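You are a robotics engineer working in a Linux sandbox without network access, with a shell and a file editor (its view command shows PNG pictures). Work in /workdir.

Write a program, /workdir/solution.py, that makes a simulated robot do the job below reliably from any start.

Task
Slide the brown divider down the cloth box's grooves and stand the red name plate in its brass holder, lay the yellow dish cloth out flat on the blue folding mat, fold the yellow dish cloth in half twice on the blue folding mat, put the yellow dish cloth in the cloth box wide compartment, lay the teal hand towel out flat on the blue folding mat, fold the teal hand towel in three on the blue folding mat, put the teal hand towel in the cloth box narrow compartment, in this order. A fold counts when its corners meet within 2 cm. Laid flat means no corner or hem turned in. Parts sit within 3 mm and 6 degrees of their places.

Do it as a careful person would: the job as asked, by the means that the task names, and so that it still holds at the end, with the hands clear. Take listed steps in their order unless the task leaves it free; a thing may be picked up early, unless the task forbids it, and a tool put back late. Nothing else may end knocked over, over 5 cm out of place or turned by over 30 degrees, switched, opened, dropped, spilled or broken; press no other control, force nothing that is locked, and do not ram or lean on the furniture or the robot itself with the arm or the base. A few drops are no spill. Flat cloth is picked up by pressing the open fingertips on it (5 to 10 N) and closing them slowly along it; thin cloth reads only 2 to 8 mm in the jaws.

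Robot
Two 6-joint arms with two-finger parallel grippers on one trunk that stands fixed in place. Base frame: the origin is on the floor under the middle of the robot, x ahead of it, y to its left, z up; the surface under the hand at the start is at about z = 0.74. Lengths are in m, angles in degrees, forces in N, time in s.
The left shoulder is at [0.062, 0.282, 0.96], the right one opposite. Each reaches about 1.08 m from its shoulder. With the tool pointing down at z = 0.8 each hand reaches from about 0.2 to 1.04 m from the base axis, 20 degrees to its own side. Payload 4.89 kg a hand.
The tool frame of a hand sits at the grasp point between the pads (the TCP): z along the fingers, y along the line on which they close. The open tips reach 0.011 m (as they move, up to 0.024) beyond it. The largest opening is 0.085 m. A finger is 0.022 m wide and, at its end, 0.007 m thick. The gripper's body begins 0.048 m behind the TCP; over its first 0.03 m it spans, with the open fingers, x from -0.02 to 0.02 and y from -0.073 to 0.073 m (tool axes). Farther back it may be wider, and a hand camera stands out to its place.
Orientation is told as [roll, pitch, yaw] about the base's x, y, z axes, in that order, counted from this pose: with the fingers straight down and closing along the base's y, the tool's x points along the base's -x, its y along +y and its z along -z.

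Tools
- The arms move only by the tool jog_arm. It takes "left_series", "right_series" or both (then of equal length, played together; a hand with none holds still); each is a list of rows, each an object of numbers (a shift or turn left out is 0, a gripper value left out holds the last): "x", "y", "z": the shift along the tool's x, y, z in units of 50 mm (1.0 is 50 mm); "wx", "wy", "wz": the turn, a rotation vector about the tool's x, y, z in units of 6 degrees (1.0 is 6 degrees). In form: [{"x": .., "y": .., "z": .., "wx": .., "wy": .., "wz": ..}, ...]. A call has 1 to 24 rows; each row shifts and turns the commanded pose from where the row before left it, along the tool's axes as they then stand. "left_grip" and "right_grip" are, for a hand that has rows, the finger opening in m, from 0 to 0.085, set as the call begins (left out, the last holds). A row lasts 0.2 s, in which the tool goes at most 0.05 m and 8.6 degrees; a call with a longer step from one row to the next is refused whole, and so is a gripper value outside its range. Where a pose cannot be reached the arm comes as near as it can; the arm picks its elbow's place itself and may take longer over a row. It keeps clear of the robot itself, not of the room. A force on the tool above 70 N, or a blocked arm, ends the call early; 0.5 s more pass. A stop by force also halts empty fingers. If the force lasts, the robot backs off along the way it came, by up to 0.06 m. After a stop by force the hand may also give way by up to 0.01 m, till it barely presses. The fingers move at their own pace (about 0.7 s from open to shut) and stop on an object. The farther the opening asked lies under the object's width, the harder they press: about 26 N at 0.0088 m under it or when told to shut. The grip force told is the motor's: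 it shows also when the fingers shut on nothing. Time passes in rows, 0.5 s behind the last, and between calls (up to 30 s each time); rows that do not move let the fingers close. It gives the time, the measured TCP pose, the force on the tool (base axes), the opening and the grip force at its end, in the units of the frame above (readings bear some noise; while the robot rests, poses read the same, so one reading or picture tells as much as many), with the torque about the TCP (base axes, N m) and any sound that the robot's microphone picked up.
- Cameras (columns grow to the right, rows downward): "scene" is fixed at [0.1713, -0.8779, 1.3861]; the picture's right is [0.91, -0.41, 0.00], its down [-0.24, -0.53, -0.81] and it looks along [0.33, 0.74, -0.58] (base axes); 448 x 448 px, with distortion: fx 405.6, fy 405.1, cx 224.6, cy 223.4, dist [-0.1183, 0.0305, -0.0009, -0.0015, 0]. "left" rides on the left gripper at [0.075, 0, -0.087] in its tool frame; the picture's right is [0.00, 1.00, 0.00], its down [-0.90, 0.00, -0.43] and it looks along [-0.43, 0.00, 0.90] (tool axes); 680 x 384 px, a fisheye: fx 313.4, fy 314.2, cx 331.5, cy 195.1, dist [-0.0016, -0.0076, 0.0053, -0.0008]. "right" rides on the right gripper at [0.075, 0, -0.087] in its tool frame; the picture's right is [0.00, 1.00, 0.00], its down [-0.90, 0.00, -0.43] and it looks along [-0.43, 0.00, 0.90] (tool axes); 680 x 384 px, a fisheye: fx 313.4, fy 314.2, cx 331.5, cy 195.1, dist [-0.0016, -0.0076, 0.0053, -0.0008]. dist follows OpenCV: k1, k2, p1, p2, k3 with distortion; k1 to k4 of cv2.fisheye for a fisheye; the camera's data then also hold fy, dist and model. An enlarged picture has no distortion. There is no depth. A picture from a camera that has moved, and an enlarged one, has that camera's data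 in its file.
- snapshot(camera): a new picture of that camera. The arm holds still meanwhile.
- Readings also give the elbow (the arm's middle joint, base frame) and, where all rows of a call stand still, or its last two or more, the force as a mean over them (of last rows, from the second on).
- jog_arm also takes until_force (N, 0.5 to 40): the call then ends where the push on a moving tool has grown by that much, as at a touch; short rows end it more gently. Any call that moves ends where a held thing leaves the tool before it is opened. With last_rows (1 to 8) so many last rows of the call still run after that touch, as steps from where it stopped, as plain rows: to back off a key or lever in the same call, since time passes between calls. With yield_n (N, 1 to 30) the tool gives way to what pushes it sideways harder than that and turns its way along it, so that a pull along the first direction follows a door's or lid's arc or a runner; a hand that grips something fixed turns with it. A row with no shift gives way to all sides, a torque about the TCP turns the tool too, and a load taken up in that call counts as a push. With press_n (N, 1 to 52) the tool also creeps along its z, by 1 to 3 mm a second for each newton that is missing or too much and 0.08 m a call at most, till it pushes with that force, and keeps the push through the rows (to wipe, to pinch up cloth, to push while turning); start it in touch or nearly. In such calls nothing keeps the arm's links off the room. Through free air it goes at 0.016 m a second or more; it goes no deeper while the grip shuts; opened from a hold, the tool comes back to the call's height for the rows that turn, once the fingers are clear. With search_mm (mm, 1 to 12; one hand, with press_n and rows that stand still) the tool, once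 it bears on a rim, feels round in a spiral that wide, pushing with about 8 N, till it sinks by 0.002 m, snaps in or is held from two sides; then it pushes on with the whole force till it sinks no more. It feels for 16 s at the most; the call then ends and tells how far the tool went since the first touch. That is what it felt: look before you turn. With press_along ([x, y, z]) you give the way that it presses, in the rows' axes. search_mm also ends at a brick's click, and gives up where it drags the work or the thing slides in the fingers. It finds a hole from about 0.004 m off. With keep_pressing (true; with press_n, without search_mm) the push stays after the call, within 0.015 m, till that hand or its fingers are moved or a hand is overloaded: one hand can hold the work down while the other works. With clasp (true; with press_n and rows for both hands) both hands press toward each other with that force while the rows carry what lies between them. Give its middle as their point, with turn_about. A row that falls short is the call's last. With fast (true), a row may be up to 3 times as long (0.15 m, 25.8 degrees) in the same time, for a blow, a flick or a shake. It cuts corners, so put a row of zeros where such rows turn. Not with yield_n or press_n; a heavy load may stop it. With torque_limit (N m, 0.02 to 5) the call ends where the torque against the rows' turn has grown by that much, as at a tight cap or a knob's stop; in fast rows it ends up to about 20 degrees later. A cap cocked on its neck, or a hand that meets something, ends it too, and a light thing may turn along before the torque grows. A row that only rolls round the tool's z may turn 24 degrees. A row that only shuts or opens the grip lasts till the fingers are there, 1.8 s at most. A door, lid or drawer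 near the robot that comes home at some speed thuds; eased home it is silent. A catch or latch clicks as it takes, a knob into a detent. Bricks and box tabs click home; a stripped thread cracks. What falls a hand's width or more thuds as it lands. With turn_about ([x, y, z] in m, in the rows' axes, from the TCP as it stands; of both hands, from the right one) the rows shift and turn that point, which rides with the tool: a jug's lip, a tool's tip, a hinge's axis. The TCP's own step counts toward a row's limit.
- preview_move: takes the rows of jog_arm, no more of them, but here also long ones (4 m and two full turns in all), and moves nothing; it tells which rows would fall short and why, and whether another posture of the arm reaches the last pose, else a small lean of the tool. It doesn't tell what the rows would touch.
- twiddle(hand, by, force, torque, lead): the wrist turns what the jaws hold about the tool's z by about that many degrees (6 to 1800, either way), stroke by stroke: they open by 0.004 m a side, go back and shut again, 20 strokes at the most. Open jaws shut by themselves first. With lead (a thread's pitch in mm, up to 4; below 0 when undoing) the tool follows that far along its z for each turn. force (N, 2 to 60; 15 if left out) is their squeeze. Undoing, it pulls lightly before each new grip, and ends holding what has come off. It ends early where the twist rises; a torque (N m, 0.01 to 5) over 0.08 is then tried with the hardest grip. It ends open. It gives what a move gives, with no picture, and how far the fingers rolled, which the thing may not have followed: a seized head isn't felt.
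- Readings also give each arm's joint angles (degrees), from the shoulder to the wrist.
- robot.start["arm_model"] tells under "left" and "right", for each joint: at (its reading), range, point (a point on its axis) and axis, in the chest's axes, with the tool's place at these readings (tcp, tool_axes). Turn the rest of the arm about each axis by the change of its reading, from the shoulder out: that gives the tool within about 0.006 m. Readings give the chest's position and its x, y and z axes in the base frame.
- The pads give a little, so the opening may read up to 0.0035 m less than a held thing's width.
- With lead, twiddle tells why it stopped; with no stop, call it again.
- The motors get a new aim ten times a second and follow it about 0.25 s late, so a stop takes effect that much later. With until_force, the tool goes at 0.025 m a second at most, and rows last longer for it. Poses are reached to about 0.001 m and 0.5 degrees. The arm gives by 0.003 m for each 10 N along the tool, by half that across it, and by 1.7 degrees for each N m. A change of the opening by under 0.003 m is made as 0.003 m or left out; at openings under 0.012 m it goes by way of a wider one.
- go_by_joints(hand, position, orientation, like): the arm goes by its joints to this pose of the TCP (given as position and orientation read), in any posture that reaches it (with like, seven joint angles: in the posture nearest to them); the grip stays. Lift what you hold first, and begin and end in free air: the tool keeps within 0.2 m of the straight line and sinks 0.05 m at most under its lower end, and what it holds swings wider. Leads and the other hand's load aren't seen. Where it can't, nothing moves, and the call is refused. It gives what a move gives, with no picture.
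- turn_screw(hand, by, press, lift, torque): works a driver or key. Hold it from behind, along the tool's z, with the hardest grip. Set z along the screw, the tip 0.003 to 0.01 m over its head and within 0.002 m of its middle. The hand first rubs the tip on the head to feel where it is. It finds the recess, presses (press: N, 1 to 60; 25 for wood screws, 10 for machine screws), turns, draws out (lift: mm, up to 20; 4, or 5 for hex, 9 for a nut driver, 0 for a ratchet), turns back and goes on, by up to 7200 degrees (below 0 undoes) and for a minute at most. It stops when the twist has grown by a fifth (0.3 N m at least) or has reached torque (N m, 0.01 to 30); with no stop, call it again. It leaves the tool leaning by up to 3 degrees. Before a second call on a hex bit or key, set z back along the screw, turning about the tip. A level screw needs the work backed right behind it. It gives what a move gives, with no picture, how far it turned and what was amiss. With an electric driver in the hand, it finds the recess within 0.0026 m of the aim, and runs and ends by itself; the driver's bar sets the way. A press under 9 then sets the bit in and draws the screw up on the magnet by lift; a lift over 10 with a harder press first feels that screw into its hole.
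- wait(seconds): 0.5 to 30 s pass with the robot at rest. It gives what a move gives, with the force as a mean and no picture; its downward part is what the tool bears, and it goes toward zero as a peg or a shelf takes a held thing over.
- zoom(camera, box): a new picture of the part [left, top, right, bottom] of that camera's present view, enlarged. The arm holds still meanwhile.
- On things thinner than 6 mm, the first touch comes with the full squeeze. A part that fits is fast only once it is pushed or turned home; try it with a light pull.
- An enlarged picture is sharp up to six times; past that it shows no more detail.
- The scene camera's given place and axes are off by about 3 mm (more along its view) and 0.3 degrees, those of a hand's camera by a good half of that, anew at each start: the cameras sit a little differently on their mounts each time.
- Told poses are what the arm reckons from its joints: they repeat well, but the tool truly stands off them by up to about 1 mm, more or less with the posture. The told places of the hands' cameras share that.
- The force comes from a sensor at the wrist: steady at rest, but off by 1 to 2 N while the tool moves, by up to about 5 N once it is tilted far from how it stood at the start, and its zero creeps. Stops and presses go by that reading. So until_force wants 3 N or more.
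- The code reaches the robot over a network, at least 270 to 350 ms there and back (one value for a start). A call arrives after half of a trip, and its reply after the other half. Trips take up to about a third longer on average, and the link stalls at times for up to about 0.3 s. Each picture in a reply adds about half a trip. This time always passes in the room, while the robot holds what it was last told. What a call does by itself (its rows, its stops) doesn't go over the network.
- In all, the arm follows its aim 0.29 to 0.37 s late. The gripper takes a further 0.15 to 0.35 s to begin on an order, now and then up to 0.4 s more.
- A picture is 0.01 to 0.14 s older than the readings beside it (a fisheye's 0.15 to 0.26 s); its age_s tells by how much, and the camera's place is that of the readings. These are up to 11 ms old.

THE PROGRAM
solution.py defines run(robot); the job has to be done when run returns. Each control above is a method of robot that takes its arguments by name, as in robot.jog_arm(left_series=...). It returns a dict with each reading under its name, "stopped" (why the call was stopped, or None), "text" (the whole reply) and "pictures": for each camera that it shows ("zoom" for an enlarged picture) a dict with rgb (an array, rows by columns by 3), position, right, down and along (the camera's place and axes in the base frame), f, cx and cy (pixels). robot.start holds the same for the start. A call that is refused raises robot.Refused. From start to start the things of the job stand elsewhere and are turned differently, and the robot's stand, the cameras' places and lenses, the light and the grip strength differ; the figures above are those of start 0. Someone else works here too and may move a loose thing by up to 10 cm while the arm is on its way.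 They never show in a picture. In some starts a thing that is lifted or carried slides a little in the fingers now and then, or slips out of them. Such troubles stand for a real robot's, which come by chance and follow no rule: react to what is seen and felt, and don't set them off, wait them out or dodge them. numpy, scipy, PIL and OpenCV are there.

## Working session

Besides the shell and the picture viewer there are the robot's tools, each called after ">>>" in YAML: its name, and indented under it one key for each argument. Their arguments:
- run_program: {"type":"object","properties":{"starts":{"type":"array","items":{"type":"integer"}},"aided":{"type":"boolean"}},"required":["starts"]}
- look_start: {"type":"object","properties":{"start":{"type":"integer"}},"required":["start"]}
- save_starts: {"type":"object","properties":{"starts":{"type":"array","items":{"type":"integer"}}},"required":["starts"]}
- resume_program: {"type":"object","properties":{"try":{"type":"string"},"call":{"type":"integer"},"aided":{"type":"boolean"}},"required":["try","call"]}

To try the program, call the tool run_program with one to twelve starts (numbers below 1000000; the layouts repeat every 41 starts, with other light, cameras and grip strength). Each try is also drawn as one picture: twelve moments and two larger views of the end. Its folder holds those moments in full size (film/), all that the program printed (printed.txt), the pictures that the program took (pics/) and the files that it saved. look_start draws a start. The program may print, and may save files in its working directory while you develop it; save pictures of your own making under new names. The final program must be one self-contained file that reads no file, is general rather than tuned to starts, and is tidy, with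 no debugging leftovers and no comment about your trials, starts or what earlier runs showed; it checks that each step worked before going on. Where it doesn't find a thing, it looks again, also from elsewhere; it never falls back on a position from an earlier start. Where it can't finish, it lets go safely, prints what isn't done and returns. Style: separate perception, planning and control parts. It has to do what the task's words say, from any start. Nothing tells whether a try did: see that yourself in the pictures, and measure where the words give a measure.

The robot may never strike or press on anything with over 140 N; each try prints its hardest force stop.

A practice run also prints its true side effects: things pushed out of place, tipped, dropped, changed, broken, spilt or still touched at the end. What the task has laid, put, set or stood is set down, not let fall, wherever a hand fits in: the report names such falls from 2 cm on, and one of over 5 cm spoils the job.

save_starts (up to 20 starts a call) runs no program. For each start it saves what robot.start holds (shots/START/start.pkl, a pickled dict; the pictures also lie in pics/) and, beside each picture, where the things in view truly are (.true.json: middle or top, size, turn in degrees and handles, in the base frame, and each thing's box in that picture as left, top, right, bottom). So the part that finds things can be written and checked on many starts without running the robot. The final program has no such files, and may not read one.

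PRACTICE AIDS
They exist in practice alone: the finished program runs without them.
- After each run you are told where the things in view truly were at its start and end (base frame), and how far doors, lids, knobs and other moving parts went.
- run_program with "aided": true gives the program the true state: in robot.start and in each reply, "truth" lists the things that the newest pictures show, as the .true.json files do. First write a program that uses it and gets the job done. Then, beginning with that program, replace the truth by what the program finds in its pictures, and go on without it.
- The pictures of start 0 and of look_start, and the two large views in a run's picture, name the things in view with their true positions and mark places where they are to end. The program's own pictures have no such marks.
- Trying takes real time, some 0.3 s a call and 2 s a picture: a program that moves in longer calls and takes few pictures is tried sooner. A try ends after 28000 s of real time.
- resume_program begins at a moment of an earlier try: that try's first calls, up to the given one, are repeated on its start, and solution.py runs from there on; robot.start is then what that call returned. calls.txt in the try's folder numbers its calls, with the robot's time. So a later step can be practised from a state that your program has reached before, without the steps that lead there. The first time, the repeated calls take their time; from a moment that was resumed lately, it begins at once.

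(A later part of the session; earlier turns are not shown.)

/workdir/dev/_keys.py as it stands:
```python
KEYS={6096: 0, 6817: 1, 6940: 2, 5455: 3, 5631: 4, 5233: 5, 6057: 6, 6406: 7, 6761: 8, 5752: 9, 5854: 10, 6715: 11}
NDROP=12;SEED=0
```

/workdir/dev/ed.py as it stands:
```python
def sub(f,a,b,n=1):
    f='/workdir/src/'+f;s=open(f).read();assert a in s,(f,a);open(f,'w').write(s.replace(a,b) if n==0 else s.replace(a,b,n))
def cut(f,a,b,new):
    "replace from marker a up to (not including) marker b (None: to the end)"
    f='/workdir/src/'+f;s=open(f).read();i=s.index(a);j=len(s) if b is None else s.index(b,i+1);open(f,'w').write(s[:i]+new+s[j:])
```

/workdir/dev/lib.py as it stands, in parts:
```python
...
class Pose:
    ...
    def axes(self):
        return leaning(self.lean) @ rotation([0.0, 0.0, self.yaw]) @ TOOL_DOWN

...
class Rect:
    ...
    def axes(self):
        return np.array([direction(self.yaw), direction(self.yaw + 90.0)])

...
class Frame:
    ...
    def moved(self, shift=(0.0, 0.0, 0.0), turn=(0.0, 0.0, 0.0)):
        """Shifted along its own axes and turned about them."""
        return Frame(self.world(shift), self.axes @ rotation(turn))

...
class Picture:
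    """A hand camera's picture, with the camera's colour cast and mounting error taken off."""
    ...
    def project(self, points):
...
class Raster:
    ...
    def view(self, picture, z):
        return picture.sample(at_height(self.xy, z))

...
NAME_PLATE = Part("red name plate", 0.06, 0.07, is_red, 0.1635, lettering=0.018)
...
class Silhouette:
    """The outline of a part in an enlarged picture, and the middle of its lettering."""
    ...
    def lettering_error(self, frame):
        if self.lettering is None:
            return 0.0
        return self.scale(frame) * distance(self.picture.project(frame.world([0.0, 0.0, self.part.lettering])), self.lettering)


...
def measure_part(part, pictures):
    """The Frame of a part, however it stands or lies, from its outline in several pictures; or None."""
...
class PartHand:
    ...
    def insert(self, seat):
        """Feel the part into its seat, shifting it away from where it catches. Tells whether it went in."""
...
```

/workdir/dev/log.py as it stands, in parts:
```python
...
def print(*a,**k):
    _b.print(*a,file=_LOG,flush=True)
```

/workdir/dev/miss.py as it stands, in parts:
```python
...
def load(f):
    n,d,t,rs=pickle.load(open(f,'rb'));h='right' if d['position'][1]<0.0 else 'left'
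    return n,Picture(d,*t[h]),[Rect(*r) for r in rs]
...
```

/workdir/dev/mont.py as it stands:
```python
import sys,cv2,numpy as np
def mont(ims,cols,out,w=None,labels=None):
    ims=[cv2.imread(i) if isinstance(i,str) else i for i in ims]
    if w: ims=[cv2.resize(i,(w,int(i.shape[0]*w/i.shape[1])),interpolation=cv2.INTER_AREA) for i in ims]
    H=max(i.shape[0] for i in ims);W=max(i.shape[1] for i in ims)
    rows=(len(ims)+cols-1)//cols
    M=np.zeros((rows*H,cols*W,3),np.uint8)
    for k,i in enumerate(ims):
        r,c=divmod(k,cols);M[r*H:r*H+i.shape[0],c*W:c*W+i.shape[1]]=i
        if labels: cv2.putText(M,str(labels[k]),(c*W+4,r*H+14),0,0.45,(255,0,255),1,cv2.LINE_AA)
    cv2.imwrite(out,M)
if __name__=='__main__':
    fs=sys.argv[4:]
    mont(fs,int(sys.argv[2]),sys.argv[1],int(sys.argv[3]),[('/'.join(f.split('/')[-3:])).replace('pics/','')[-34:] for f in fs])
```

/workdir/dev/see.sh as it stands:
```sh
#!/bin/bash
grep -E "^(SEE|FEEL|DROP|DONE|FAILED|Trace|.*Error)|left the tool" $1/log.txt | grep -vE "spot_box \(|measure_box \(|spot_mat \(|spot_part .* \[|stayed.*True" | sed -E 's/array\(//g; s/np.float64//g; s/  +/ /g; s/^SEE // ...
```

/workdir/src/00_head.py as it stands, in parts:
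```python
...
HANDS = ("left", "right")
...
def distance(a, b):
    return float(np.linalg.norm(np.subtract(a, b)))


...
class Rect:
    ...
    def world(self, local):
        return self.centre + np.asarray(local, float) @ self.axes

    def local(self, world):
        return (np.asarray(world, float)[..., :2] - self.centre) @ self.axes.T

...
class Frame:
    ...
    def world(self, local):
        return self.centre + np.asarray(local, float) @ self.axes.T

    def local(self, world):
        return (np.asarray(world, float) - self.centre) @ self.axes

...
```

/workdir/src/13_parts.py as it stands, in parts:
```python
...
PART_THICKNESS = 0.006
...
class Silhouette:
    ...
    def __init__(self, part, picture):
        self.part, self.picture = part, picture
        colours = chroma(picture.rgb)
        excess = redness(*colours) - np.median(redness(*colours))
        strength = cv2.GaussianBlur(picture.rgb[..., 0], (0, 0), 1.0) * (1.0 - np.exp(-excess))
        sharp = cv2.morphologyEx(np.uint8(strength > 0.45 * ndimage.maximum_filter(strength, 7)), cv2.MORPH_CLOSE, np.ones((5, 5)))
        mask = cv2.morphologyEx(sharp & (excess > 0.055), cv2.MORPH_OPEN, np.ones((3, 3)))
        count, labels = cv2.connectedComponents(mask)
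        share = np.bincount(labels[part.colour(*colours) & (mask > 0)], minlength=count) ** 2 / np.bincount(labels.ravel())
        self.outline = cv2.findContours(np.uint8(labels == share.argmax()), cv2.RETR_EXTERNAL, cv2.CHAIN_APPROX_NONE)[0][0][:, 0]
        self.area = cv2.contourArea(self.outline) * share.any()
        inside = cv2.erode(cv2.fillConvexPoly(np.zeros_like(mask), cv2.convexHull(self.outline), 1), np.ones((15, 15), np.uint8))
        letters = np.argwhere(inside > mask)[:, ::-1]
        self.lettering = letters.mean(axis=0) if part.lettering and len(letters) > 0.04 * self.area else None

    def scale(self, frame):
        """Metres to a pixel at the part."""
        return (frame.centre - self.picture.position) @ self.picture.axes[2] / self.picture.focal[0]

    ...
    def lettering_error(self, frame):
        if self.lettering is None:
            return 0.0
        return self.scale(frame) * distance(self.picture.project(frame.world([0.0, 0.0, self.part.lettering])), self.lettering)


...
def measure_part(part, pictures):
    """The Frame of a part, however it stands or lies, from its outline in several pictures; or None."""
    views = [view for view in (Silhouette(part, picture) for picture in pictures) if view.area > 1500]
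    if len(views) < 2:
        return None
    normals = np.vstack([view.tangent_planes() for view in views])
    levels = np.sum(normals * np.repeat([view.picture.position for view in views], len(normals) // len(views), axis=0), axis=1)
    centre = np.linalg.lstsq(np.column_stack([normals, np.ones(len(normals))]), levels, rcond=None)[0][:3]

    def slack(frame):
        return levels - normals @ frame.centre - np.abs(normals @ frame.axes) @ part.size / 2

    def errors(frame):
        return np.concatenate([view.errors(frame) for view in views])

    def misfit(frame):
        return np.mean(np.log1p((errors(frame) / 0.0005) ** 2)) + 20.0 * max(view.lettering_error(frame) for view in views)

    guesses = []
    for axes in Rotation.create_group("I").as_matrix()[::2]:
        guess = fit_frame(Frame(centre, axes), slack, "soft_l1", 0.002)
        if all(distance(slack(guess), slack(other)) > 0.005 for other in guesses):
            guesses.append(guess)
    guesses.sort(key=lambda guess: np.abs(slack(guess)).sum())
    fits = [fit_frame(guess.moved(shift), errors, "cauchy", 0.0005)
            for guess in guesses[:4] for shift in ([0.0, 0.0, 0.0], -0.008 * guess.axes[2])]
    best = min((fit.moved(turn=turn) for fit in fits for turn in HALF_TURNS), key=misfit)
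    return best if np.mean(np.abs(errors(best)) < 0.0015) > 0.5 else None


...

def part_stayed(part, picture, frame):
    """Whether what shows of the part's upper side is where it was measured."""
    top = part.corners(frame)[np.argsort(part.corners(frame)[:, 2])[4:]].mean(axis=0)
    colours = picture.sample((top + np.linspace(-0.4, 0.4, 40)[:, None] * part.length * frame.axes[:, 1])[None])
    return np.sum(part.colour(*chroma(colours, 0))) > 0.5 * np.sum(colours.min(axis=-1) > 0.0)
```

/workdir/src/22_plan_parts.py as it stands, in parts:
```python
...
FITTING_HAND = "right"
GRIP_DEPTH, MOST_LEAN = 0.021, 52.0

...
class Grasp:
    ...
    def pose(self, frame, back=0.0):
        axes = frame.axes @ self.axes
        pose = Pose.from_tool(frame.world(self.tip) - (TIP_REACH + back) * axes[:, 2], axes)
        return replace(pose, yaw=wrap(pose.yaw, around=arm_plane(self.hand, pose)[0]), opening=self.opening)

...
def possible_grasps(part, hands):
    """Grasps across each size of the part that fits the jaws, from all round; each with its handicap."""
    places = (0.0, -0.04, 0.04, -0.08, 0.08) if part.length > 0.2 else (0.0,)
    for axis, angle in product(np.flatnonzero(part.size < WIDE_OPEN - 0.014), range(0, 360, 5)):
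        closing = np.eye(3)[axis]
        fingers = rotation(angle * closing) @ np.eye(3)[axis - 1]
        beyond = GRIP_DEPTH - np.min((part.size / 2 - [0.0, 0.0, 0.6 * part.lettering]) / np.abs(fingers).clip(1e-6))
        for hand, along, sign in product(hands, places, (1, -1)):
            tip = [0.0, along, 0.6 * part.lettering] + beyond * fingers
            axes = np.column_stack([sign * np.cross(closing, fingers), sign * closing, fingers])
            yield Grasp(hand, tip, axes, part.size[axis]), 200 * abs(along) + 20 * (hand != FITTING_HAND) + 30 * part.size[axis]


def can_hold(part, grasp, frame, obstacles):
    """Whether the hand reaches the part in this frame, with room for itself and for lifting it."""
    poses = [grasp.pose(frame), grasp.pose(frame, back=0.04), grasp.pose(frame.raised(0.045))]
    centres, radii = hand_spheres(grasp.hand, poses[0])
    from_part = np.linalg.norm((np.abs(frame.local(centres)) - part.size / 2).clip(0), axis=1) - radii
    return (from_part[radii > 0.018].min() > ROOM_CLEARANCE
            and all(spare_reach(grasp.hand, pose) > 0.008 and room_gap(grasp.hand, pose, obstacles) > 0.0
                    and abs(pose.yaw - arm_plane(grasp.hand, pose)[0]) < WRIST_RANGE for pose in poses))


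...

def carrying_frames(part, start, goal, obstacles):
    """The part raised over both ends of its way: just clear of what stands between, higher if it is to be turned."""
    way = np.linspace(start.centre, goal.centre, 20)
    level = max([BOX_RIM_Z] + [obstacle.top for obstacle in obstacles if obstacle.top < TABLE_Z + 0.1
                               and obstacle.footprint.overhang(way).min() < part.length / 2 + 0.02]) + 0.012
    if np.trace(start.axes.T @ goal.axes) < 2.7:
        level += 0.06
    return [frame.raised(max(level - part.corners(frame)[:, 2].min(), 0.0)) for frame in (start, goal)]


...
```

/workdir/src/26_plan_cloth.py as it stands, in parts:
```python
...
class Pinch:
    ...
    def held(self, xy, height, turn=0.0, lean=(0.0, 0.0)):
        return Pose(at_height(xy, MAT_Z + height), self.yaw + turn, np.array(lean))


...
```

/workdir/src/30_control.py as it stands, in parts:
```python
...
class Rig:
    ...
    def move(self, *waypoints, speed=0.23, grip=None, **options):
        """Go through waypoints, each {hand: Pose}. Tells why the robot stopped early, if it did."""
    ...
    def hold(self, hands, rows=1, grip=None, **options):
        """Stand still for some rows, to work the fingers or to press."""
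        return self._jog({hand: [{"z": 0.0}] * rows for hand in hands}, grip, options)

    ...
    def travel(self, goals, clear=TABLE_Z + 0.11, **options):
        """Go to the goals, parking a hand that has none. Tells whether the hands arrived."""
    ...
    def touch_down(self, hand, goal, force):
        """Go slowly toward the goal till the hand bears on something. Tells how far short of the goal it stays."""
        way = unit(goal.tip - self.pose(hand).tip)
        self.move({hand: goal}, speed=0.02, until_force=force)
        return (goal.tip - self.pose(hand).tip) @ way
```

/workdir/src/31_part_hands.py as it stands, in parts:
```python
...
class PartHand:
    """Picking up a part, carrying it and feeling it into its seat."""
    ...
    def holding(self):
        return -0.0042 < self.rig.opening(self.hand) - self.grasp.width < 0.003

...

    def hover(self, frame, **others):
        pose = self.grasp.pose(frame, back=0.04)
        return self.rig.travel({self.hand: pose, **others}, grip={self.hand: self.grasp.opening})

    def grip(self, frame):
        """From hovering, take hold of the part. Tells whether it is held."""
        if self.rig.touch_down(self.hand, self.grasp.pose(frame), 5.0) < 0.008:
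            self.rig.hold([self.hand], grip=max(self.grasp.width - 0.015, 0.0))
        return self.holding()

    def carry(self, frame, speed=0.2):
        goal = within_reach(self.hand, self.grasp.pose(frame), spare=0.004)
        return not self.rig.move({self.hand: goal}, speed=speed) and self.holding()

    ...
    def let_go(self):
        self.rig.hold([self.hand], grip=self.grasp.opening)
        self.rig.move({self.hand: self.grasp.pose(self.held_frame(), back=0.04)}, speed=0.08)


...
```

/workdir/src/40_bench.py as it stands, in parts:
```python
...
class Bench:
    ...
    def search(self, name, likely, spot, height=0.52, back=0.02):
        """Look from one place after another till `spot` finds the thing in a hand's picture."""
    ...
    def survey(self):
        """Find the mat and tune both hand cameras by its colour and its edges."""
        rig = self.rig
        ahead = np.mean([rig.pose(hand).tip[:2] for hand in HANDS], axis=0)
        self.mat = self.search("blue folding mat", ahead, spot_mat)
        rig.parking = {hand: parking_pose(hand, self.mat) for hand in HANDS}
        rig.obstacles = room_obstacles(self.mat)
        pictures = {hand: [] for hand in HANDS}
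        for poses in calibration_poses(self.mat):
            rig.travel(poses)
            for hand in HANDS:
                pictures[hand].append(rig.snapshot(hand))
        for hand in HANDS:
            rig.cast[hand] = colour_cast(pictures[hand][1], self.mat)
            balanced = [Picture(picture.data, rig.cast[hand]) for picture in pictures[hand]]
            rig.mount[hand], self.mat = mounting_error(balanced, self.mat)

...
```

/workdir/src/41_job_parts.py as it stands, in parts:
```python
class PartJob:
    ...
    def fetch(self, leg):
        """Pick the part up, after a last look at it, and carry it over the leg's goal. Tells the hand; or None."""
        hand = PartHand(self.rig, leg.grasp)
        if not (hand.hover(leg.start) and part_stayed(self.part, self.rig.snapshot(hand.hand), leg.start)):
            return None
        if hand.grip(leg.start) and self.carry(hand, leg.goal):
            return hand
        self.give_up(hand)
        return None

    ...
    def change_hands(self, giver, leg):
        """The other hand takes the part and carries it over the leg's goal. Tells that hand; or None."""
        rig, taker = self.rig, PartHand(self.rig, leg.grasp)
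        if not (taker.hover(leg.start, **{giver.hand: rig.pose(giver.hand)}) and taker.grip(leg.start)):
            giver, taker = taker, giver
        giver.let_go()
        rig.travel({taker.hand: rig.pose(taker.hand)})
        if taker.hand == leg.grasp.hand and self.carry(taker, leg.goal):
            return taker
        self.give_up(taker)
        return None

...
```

View /tmp/m.png

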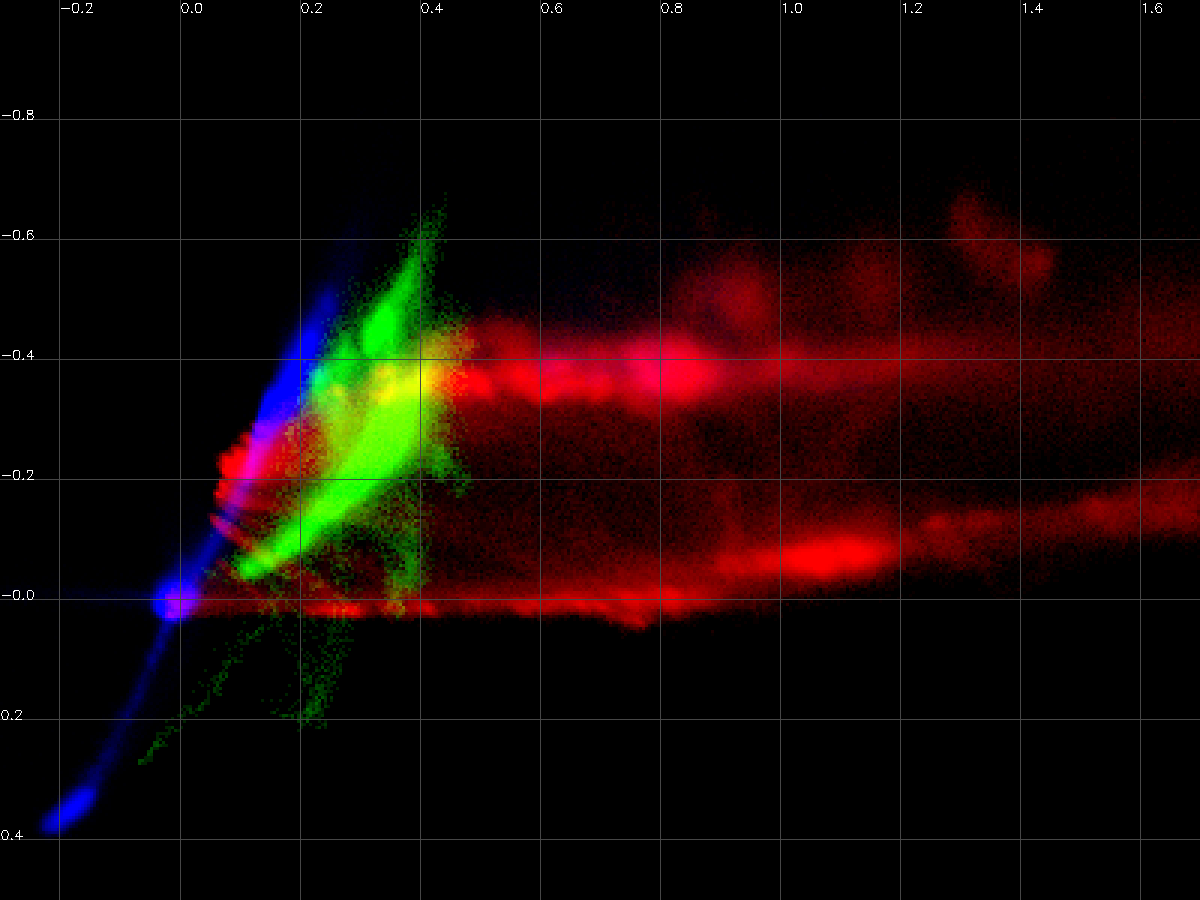

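```bash
cd /workdir && ls runs/034_start24/pics | tail -8 | tr '\n' ' '; python3 - <<'E'
import sys,pickle,glob,json;sys.path.insert(0,'/workdir/dev')
from lib import *
from mont import mont
ims=[]
for s in (24,23,26):
    o=pickle.load(open(f'runs/033_start{s}/parts.pkl','rb'))
    fs=sorted(glob.glob(f'runs/034_start{s}/pics/*zoom.png'))[-3:];print(fs)
    ps=[]
    for f in fs:
        d=json.load(open(f[:-3]+'json'));d['rgb']=cv2.imread(f)[:,:,::-1];ps.append(Picture(d,o['cast']['right'],o['mount']['right']))
    fr=measure_part(NAME_PLATE,ps)
    for p in ps:
        v=Silhouette(NAME_PLATE,p);print(v.lettering,v.area,fr and (v.lettering_error(fr),v.lettering_error(fr.moved(turn=(180,0,0))),fr.axes[2,2]))
        im=np.clip(p.rgb*(215/np.percentile(p.rgb,99)),0,255).astype(np.uint8)[:,:,::-1].copy();cv2.polylines(im,[v.outline],True,(0,255,0),2);ims.append(cv2.resize(im,(200,200),interpolation=cv2.INTER_AREA))
mont(ims,9,'/tmp/m.png')
E
```

```text
281_right.json 281_right.png 283_zoom.json 283_zoom.png 285_zoom.json 285_zoom.png 287_zoom.json 287_zoom.png ['runs/034_start24/pics/283_zoom.png', 'runs/034_start24/pics/285_zoom.png', 'runs/034_start24/pics/287_zoom.png']
None 10415.0 (0.0, 0.0, np.float64(-0.9999265120781246))
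[302.45235405 317.32693032] 11272.5 (np.float64(0.008710025054774494), np.float64(0.008912505958176602), np.float64(-0.9999265120781246))
[332.82029532 322.69839774] 31365.5 (np.float64(0.008744508969064252), np.float64(0.005194044511362051), np.float64(-0.9999265120781246))
['runs/034_start23/pics/271_zoom.png', 'runs/034_start23/pics/274_zoom.png', 'runs/034_start23/pics/276_zoom.png']
None 10055.5 (0.0, 0.0, np.float64(-0.9999532206274183))
[282.52043369 312.94870726] 11465.0 (np.float64(0.0029266852973356627), np.float64(0.014420377450172625), np.float64(-0.9999532206274183))
[330.37051387 301.59767537] 32233.5 (np.float64(0.005996135039102234), np.float64(0.008661451595300214), np.float64(-0.9999532206274183))
['runs/034_start26/pics/345_zoom.png', 'runs/034_start26/pics/347_zoom.png', 'runs/034_start26/pics/349_zoom.png']
None 9761.5 (0.0, 0.0, np.float64(-0.9990317159677341))
None 10613.5 (0.0, 0.0, np.float64(-0.9990317159677341))
[327.83034056 312.69102167] 32521.5 (np.float64(0.005905808505151706), np.float64(0.0069873903633349615), np.float64(-0.9990317159677341))
```

View /tmp/m.png

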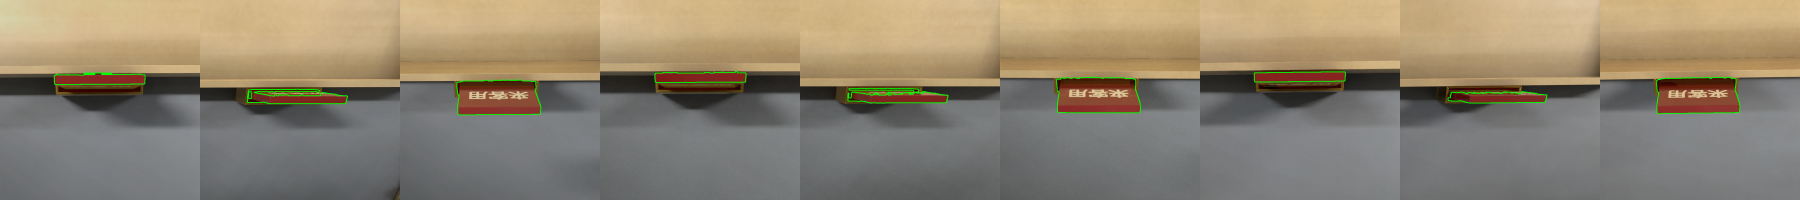

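```bash
cd /workdir && python3 - <<'E'
import sys;sys.path.insert(0,'dev')
from ed import *
sub('13_parts.py','letters = np.argwhere(inside > mask)[:, ::-1]','letters = np.argwhere((inside > mask) & (picture.rgb[..., 1] > np.percentile(picture.rgb[..., 1], 30)))[:, ::-1]')
sub('13_parts.py','''        return self.scale(frame) * distance(self.picture.project(frame.world([0.0, 0.0, self.part.lettering])), self.lettering)''','''        face = np.copysign(PART_THICKNESS / 2, frame.local(self.picture.position)[0])
        return self.scale(frame) * distance(self.picture.project(frame.world([face, 0.0, self.part.lettering])), self.lettering)''')
sub('13_parts.py','20.0 * max(view.lettering_error(frame) for view in views)','20.0 * fullest.lettering_error(frame)')
sub('13_parts.py','''    normals = np.vstack([view.tangent''','''    fullest = max(views, key=lambda view: view.area)
    normals = np.vstack([view.tangent''')
cut('13_parts.py','def part_stayed',None,'')
cut('31_part_hands.py','    def hover','    def carry','''    def take(self, frame, **others):
        """Feel down onto the part, more narrowly if a finger meets something, and grip it. Tells whether it is held."""
        rig, hand, grasp = self.rig, self.hand, self.grasp
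        if not rig.travel({hand: grasp.pose(frame, back=APPROACH), **others}, grip={hand: grasp.opening}):
            return False
        short = rig.touch_down(hand, grasp.pose(frame), 5.0)
        if short > 0.003:
            rig.move({hand: grasp.pose(frame, back=short + 0.002)}, grip=grasp.width + 0.006)
            short = rig.touch_down(hand, grasp.pose(frame), 8.0)
        if short < GRIP_DEPTH - 0.006:
            rig.hold([hand], grip=max(grasp.width - 0.015, 0.0))
        self.grasp = replace(grasp, tip=grasp.tip - short * grasp.axes[:, 2])
        return self.holding()

''')
sub('31_part_hands.py','back=0.04)}, speed=0.08)','back=APPROACH)}, speed=0.1)')
sub('22_plan_parts.py','GRIP_DEPTH, MOST_LEAN = 0.021, 52.0','GRIP_DEPTH, APPROACH, MOST_LEAN = 0.021, 0.052, 52.0')
sub('22_plan_parts.py','back=0.04','back=APPROACH')
sub('22_plan_parts.py','20 * (hand != FITTING_HAND)','30 * (hand != FITTING_HAND)')
cut('41_job_parts.py','        """Pick the part up, after','            return hand\n','''        """Pick the part up and carry it over the leg's goal. Tells the hand; or None."""
        hand = PartHand(self.rig, leg.grasp)
        if hand.take(leg.start) and self.carry(hand, leg.goal):
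''')
sub('41_job_parts.py','if not (taker.hover(leg.start, **{giver.hand: rig.pose(giver.hand)}) and taker.grip(leg.start)):','if not taker.take(leg.start, **{giver.hand: rig.pose(giver.hand)}):')
sub('40_bench.py','''        ahead = np.mean([rig.pose(hand).tip[:2] for hand in HANDS], axis=0)
        self.mat = self.search("blue folding mat", ahead, spot_mat)''','''        self.mat = self.search("blue folding mat", (0.5, 0.0), spot_mat, height=0.56)''')
E
dev/build.sh; python3 dev/r4.py | grep ' r ' | awk '{for(i=1;i<=NF;i++) if($i=="tilt") printf "%s ",$(i+1)}'; python3 dev/keys.py 34 19 20 21 27 17 29 18 5 22; echo "NDROP=7;SEED=1" >> dev/_keys.py; sed -i 's/ part_stayed / /' dev/t18.py; sed -i 's/spot_box \\(|measure_box \\(|spot_mat \\(/spot_box +\\(|measure_box +\\(|spot_mat +\\(/' dev/see.sh; dev/b.sh dev/_keys.py dev/t18.py dev/t20.py
```

```text
built
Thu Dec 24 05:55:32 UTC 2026
1.5/0 0.1/0 0.8/0 0.7/0 89.6/90 1.7/0 31.1/30 0.5/0 0.2/0 1.6/0 122.4/122 1.7/0 106.9/106 2.6/0 90.7/90 0.3/0 0.1/0 2.6/0 90.8/90 2.2/0 0.4/0 built
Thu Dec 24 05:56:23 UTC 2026
```

>>> run_program:
  starts: [34,19,20,21,27,17,29,18]
  aided: true

```text
start 34: the program ran to its end; ended at 370 s after 207 calls; force stops 0; side effects: none; picture: runs/035_start34/film.png
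truly, at the start (base frame, m): brown divider middle [0.789, -0.165, 0.768], turned -68.0 degrees; red name plate middle [0.844, -0.142, 0.781], turned -68.0 degrees; yellow dish cloth middle [0.437, 0.213, 0.758], its own corners [[0.397, 0.244, 0.741], [0.392, 0.15, 0.741], [0.513, 0.198, 0.741], [0.445, 0.313, 0.741]], 24% lying open; blue folding mat top [0.52, -0.08, 0.742], turned -90.0 degrees; cloth box wide compartment top [0.587, -0.43, 0.746], turned -90.0 degrees; teal hand towel middle [0.679, 0.189, 0.753], its own corners [[0.739, 0.267, 0.767], [0.749, 0.173, 0.741], [0.729, 0.063, 0.741], [0.546, 0.172, 0.741]], 48% lying open; cloth box narrow compartment top [0.433, -0.43, 0.746], turned -90.0 degrees; cloth box middle [0.535, -0.43, 0.758], turned -90.0 degrees; slotted rest middle [0.817, -0.153, 0.749], turned -68.0 degrees
truly, at the end (base frame, m): brown divider middle [0.495, -0.428, 0.768], turned -90.0 degrees; red name plate middle [0.69, -0.429, 0.781], turned -91.0 degrees; yellow dish cloth middle [0.437, 0.213, 0.758], its own corners [[0.397, 0.244, 0.741], [0.392, 0.15, 0.741], [0.513, 0.198, 0.741], [0.445, 0.313, 0.741]], 24% lying open; blue folding mat top [0.52, -0.08, 0.742], turned -90.0 degrees; cloth box wide compartment top [0.588, -0.429, 0.746], turned -90.0 degrees; teal hand towel middle [0.679, 0.189, 0.753], its own corners [[0.739, 0.267, 0.767], [0.749, 0.173, 0.741], [0.729, 0.063, 0.741], [0.546, 0.172, 0.741]], 48% lying open; cloth box narrow compartment top [0.434, -0.429, 0.746], turned -90.0 degrees; cloth box middle [0.535, -0.429, 0.758], turned -90.0 degrees
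truly, parts that move: number thirty-four staff locker door turns from 0 (shut) to 92 (open) degrees: 0 at the start, 0 to 0 on the way, 0 at the end
DONE 108
DONE 206

start 19: the program ran to its end; ended at 402 s after 241 calls; force stops 0; side effects: none; picture: runs/035_start19/film.png
truly, at the start (base frame, m): brown divider middle [0.815, -0.09, 0.768], turned -91.0 degrees; red name plate middle [0.875, -0.091, 0.781], turned -91.0 degrees; yellow dish cloth middle [0.509, 0.323, 0.761], its own corners [[0.496, 0.329, 0.741], [0.492, 0.257, 0.745], [0.576, 0.318, 0.741], [0.483, 0.413, 0.741]], 19% lying open; blue folding mat top [0.57, 0.02, 0.742], turned -90.0 degrees; cloth box wide compartment top [0.638, -0.33, 0.746], turned -90.0 degrees; teal hand towel middle [0.765, 0.322, 0.754], its own corners [[0.836, 0.384, 0.76], [0.82, 0.293, 0.741], [0.764, 0.197, 0.742], [0.678, 0.358, 0.741]], 35% lying open; cloth box narrow compartment top [0.484, -0.33, 0.746], turned -90.0 degrees; cloth box middle [0.585, -0.33, 0.758], turned -90.0 degrees; slotted rest middle [0.845, -0.091, 0.749], turned -91.0 degrees
truly, at the end (base frame, m): brown divider middle [0.546, -0.331, 0.768], turned 90.0 degrees; red name plate middle [0.742, -0.33, 0.781], turned -90.0 degrees; yellow dish cloth middle [0.509, 0.323, 0.761], its own corners [[0.496, 0.329, 0.741], [0.492, 0.257, 0.745], [0.576, 0.318, 0.741], [0.483, 0.413, 0.741]], 19% lying open; blue folding mat top [0.57, 0.02, 0.742], turned -90.0 degrees; cloth box wide compartment top [0.638, -0.33, 0.746], turned -90.0 degrees; teal hand towel middle [0.765, 0.322, 0.754], its own corners [[0.836, 0.384, 0.76], [0.82, 0.293, 0.741], [0.764, 0.197, 0.742], [0.678, 0.358, 0.741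]], 35% lying open; cloth box narrow compartment top [0.484, -0.33, 0.746], turned -90.0 degrees; cloth box middle [0.586, -0.33, 0.758], turned -90.0 degrees
truly, parts that move: number thirty-four staff locker door turns from 0 (shut) to 92 (open) degrees: 0 at the start, 0 to 0 on the way, 0 at the end
DONE 121
DONE 240

start 20: the program ran to its end; ended at 769 s after 432 calls; force stops 0; side effects: none; picture: runs/035_start20/film.png
truly, at the start (base frame, m): brown divider middle [0.917, -0.104, 0.768], turned -72.0 degrees; red name plate middle [0.974, -0.085, 0.781], turned -72.0 degrees; yellow dish cloth middle [0.633, 0.374, 0.758], its own corners [[0.606, 0.379, 0.741], [0.613, 0.308, 0.741], [0.703, 0.37, 0.741], [0.589, 0.466, 0.743]], 26% lying open; blue folding mat top [0.67, 0.02, 0.742], turned -90.0 degrees; cloth box wide compartment top [0.737, -0.33, 0.746], turned -90.0 degrees; teal hand towel middle [0.85, 0.324, 0.752], its own corners [[0.9, 0.445, 0.741], [0.919, 0.304, 0.741], [0.915, 0.216, 0.746], [0.754, 0.264, 0.741]], 44% lying open; cloth box narrow compartment top [0.583, -0.33, 0.746], turned -90.0 degrees; cloth box middle [0.685, -0.33, 0.758], turned -90.0 degrees
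truly, at the end (base frame, m): brown divider middle [0.653, -0.33, 0.768], turned 90.0 degrees; red name plate middle [0.849, -0.327, 0.781], turned -90.0 degrees; yellow dish cloth middle [0.633, 0.374, 0.758], its own corners [[0.606, 0.379, 0.741], [0.613, 0.308, 0.741], [0.703, 0.37, 0.741], [0.589, 0.466, 0.743]], 26% lying open; blue folding mat top [0.67, 0.02, 0.742], turned -90.0 degrees; cloth box wide compartment top [0.746, -0.329, 0.746], turned -90.0 degrees; teal hand towel middle [0.85, 0.324, 0.752], its own corners [[0.9, 0.445, 0.741], [0.919, 0.304, 0.741], [0.915, 0.216, 0.746], [0.754, 0.264, 0.741]], 44% lying open; cloth box narrow compartment top [0.592, -0.329, 0.746], turned -90.0 degrees; cloth box middle [0.693, -0.329, 0.758], turned -90.0 degrees
truly, parts that move: number thirty-four staff locker door turns from 0 (shut) to 92 (open) degrees: 0 at the start, 0 to 0 on the way, 0 at the end
DONE 122
DONE 431

start 21: the program ran to its end; ended at 373 s after 207 calls; force stops 0; side effects: none; picture: runs/035_start21/film.png
truly, at the start (base frame, m): brown divider middle [0.78, -0.033, 0.768], turned -90.0 degrees; red name plate middle [0.84, -0.033, 0.781], turned -90.0 degrees; yellow dish cloth middle [0.522, 0.34, 0.757], its own corners [[0.492, 0.355, 0.741], [0.485, 0.281, 0.741], [0.568, 0.328, 0.741], [0.506, 0.43, 0.741]], 29% lying open; blue folding mat top [0.57, -0.03, 0.742], turned -90.0 degrees; cloth box wide compartment top [0.637, -0.38, 0.746], turned -90.0 degrees; teal hand towel middle [0.748, 0.253, 0.753], its own corners [[0.824, 0.313, 0.769], [0.819, 0.217, 0.741], [0.785, 0.134, 0.758], [0.616, 0.248, 0.741]], 46% lying open; cloth box narrow compartment top [0.483, -0.38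, 0.746], turned -90.0 degrees; cloth box middle [0.585, -0.38, 0.758], turned -90.0 degrees; slotted rest middle [0.81, -0.033, 0.749], turned -90.0 degrees
truly, at the end (base frame, m): brown divider middle [0.545, -0.38, 0.768], turned -90.0 degrees; red name plate middle [0.741, -0.379, 0.781], turned -90.0 degrees; yellow dish cloth middle [0.522, 0.34, 0.757], its own corners [[0.492, 0.355, 0.741], [0.485, 0.281, 0.741], [0.568, 0.328, 0.741], [0.506, 0.43, 0.741]], 29% lying open; blue folding mat top [0.57, -0.03, 0.742], turned -90.0 degrees; cloth box wide compartment top [0.638, -0.38, 0.746], turned -90.0 degrees; teal hand towel middle [0.748, 0.253, 0.753], its own corners [[0.824, 0.313, 0.769], [0.819, 0.217, 0.741], [0.785, 0.134, 0.758], [0.616, 0.248, 0.741]], 46% lying open; cloth box narrow compartment top [0.484, -0.38, 0.746], turned -90.0 degrees; cloth box middle [0.585, -0.38, 0.758], turned -90.0 degrees
truly, parts that move: number thirty-four staff locker door turns from 0 (shut) to 92 (open) degrees: 0 at the start, 0 to 0 on the way, 0 at the end
DONE 118
DONE 206

start 27: the program ran to its end; ended at 424 s after 263 calls; force stops 0; side effects: none; picture: runs/035_start27/film.png
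truly, at the start (base frame, m): brown divider middle [0.894, -0.041, 0.768], turned -92.0 degrees; red name plate middle [0.954, -0.042, 0.781], turned -92.0 degrees; yellow dish cloth middle [0.584, 0.319, 0.762], its own corners [[0.562, 0.331, 0.741], [0.564, 0.252, 0.744], [0.629, 0.295, 0.741], [0.612, 0.422, 0.741]], 27% lying open; blue folding mat top [0.67, 0.02, 0.742], turned -90.0 degrees; cloth box wide compartment top [0.737, -0.33, 0.746], turned -90.0 degrees; teal hand towel middle [0.819, 0.32, 0.752], its own corners [[0.779, 0.449, 0.741], [0.893, 0.361, 0.741], [0.919, 0.236, 0.744], [0.721, 0.257, 0.742]], 47% lying open; cloth box narrow compartment top [0.583, -0.33, 0.746], turned -90.0 degrees; cloth box middle [0.685, -0.33, 0.758], turned -90.0 degrees
truly, at the end (base frame, m): brown divider middle [0.671, 0.001, 0.764], turned -90.0 degrees; red name plate middle [0.842, -0.323, 0.781], turned -90.0 degrees; yellow dish cloth middle [0.584, 0.319, 0.762], its own corners [[0.562, 0.331, 0.741], [0.564, 0.252, 0.744], [0.629, 0.295, 0.741], [0.612, 0.422, 0.741]], 27% lying open; blue folding mat top [0.67, 0.02, 0.742], turned -90.0 degrees; cloth box wide compartment top [0.739, -0.324, 0.746], turned -90.0 degrees; teal hand towel middle [0.819, 0.32, 0.752], its own corners [[0.779, 0.449, 0.741], [0.893, 0.361, 0.741], [0.919, 0.236, 0.744], [0.721, 0.257, 0.742]], 47% lying open; cloth box narrow compartment top [0.585, -0.325, 0.746], turned -90.0 degrees; cloth box middle [0.686, -0.324, 0.758], turned -90.0 degrees
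truly, parts that move: number thirty-four staff locker door turns from 0 (shut) to 92 (open) degrees: 0 at the start, 0 to 0 on the way, 0 at the end
the brown divider is not to be seen
DONE 262

start 17: the program ran to its end; ended at 524 s after 313 calls; force stops 0; side effects: none; picture: runs/035_start17/film.png
truly, at the start (base frame, m): brown divider middle [0.89, -0.248, 0.768], turned -91.0 degrees; red name plate middle [0.95, -0.248, 0.781], turned -91.0 degrees; yellow dish cloth middle [0.609, 0.177, 0.758], its own corners [[0.587, 0.185, 0.741], [0.597, 0.119, 0.741], [0.644, 0.171, 0.741], [0.604, 0.275, 0.742]], 25% lying open; blue folding mat top [0.67, -0.13, 0.742], turned -90.0 degrees; cloth box wide compartment top [0.737, -0.48, 0.746], turned -90.0 degrees; teal hand towel middle [0.86, 0.166, 0.755], its own corners [[0.894, 0.255, 0.765], [0.931, 0.177, 0.741], [0.938, 0.064, 0.741], [0.764, 0.152, 0.741]], 38% lying open; cloth box narrow compartment top [0.583, -0.48, 0.746], turned -90.0 degrees; cloth box middle [0.685, -0.48, 0.758], turned -90.0 degrees
truly, at the end (base frame, m): brown divider middle [0.648, -0.481, 0.768], turned -90.0 degrees; red name plate middle [0.844, -0.48, 0.781], turned -90.0 degrees; yellow dish cloth middle [0.609, 0.177, 0.758], its own corners [[0.587, 0.185, 0.741], [0.597, 0.119, 0.741], [0.644, 0.171, 0.741], [0.604, 0.275, 0.742]], 25% lying open; blue folding mat top [0.67, -0.13, 0.742], turned -90.0 degrees; cloth box wide compartment top [0.741, -0.48, 0.746], turned -90.0 degrees; teal hand towel middle [0.86, 0.166, 0.755], its own corners [[0.894, 0.255, 0.765], [0.931, 0.177, 0.741], [0.938, 0.064, 0.741], [0.764, 0.152, 0.741]], 38% lying open; cloth box narrow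 compartment top [0.587, -0.48, 0.746], turned -90.0 degrees; cloth box middle [0.688, -0.48, 0.758], turned -90.0 degrees
truly, parts that move: number thirty-four staff locker door turns from 0 (shut) to 92 (open) degrees: 0 at the start, 0 to 0 on the way, 0 at the end
DONE 81
DONE 312

start 29: the program ran to its end; ended at 320 s after 175 calls; force stops 0; side effects: none; picture: runs/035_start29/film.png
truly, at the start (base frame, m): brown divider middle [0.92, -0.174, 0.768], turned -92.0 degrees; red name plate middle [0.98, -0.176, 0.781], turned -92.0 degrees; yellow dish cloth middle [0.619, 0.261, 0.758], its own corners [[0.595, 0.263, 0.741], [0.632, 0.193, 0.747], [0.673, 0.268, 0.741], [0.565, 0.354, 0.741]], 27% lying open; blue folding mat top [0.67, -0.08, 0.742], turned -90.0 degrees; cloth box wide compartment top [0.737, -0.43, 0.746], turned -90.0 degrees; teal hand towel middle [0.892, 0.209, 0.753], its own corners [[0.865, 0.342, 0.741], [0.963, 0.23, 0.741], [0.965, 0.098, 0.742], [0.789, 0.176, 0.742]], 44% lying open; cloth box narrow compartment top [0.583, -0.43, 0.746], turned -90.0 degrees; cloth box middle [0.685, -0.43, 0.758], turned -90.0 degrees
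truly, at the end (base frame, m): brown divider middle [0.644, -0.43, 0.768], turned -90.0 degrees; red name plate middle [1.032, -0.11, 0.752], turned 151.0 degrees; yellow dish cloth middle [0.619, 0.261, 0.758], its own corners [[0.595, 0.263, 0.741], [0.632, 0.193, 0.747], [0.673, 0.268, 0.741], [0.565, 0.354, 0.741]], 27% lying open; blue folding mat top [0.67, -0.08, 0.742], turned -90.0 degrees; cloth box wide compartment top [0.738, -0.43, 0.746], turned -90.0 degrees; teal hand towel middle [0.892, 0.209, 0.753], its own corners [[0.865, 0.342, 0.741], [0.963, 0.23, 0.741], [0.965, 0.098, 0.742], [0.789, 0.176, 0.742]], 44% lying open; cloth box narrow compartment top [0.584, -0.43, 0.746], turned -90.0 degrees; cloth box middle [0.685, -0.43, 0.758], turned -90.0 degrees
truly, parts that move: number thirty-four staff locker door turns from 0 (shut) to 92 (open) degrees: 0 at the start, 0 to 0 on the way, 0 at the end
DONE 141
the red name plate lies where no hand can take it

start 18: the program ran to its end; ended at 288 s after 171 calls; force stops 0; side effects: none; picture: runs/035_start18/film.png
truly, at the start (base frame, m): brown divider middle [0.846, -0.174, 0.768], turned -94.0 degrees; red name plate middle [0.906, -0.178, 0.781], turned -94.0 degrees; yellow dish cloth middle [0.569, 0.204, 0.758], its own corners [[0.551, 0.215, 0.741], [0.54, 0.143, 0.741], [0.623, 0.192, 0.741], [0.545, 0.296, 0.741]], 23% lying open; blue folding mat top [0.62, -0.08, 0.742], turned -90.0 degrees; cloth box wide compartment top [0.687, -0.43, 0.746], turned -90.0 degrees; teal hand towel middle [0.805, 0.199, 0.751], its own corners [[0.78, 0.335, 0.741], [0.88, 0.223, 0.741], [0.889, 0.097, 0.746], [0.702, 0.154, 0.742]], 47% lying open; cloth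 box narrow compartment top [0.533, -0.43, 0.746], turned -90.0 degrees; cloth box middle [0.635, -0.43, 0.758], turned -90.0 degrees; slotted rest middle [0.876, -0.176, 0.749], turned -94.0 degrees
truly, at the end (base frame, m): brown divider middle [0.597, -0.429, 0.768], turned -90.0 degrees; red name plate middle [0.795, -0.43, 0.781], turned 90.0 degrees; yellow dish cloth middle [0.569, 0.204, 0.758], its own corners [[0.551, 0.215, 0.741], [0.54, 0.143, 0.741], [0.623, 0.192, 0.741], [0.545, 0.296, 0.741]], 23% lying open; blue folding mat top [0.62, -0.08, 0.742], turned -90.0 degrees; cloth box wide compartment top [0.69, -0.43, 0.746], turned -90.0 degrees; teal hand towel middle [0.805, 0.199, 0.751], its own corners [[0.78, 0.335, 0.741], [0.88, 0.223, 0.741], [0.889, 0.097, 0.746], [0.702, 0.154, 0.742]], 47% lying open; cloth box narrow compartment top [0.536, -0.43, 0.746], turned -90.0 degrees; cloth box middle [0.637, -0.43, 0.758], turned -90.0 degrees
truly, parts that move: number thirty-four staff locker door turns from 0 (shut) to 92 (open) degrees: 0 at the start, 0 to 0 on the way, 0 at the end
DONE 62
DONE 170
```

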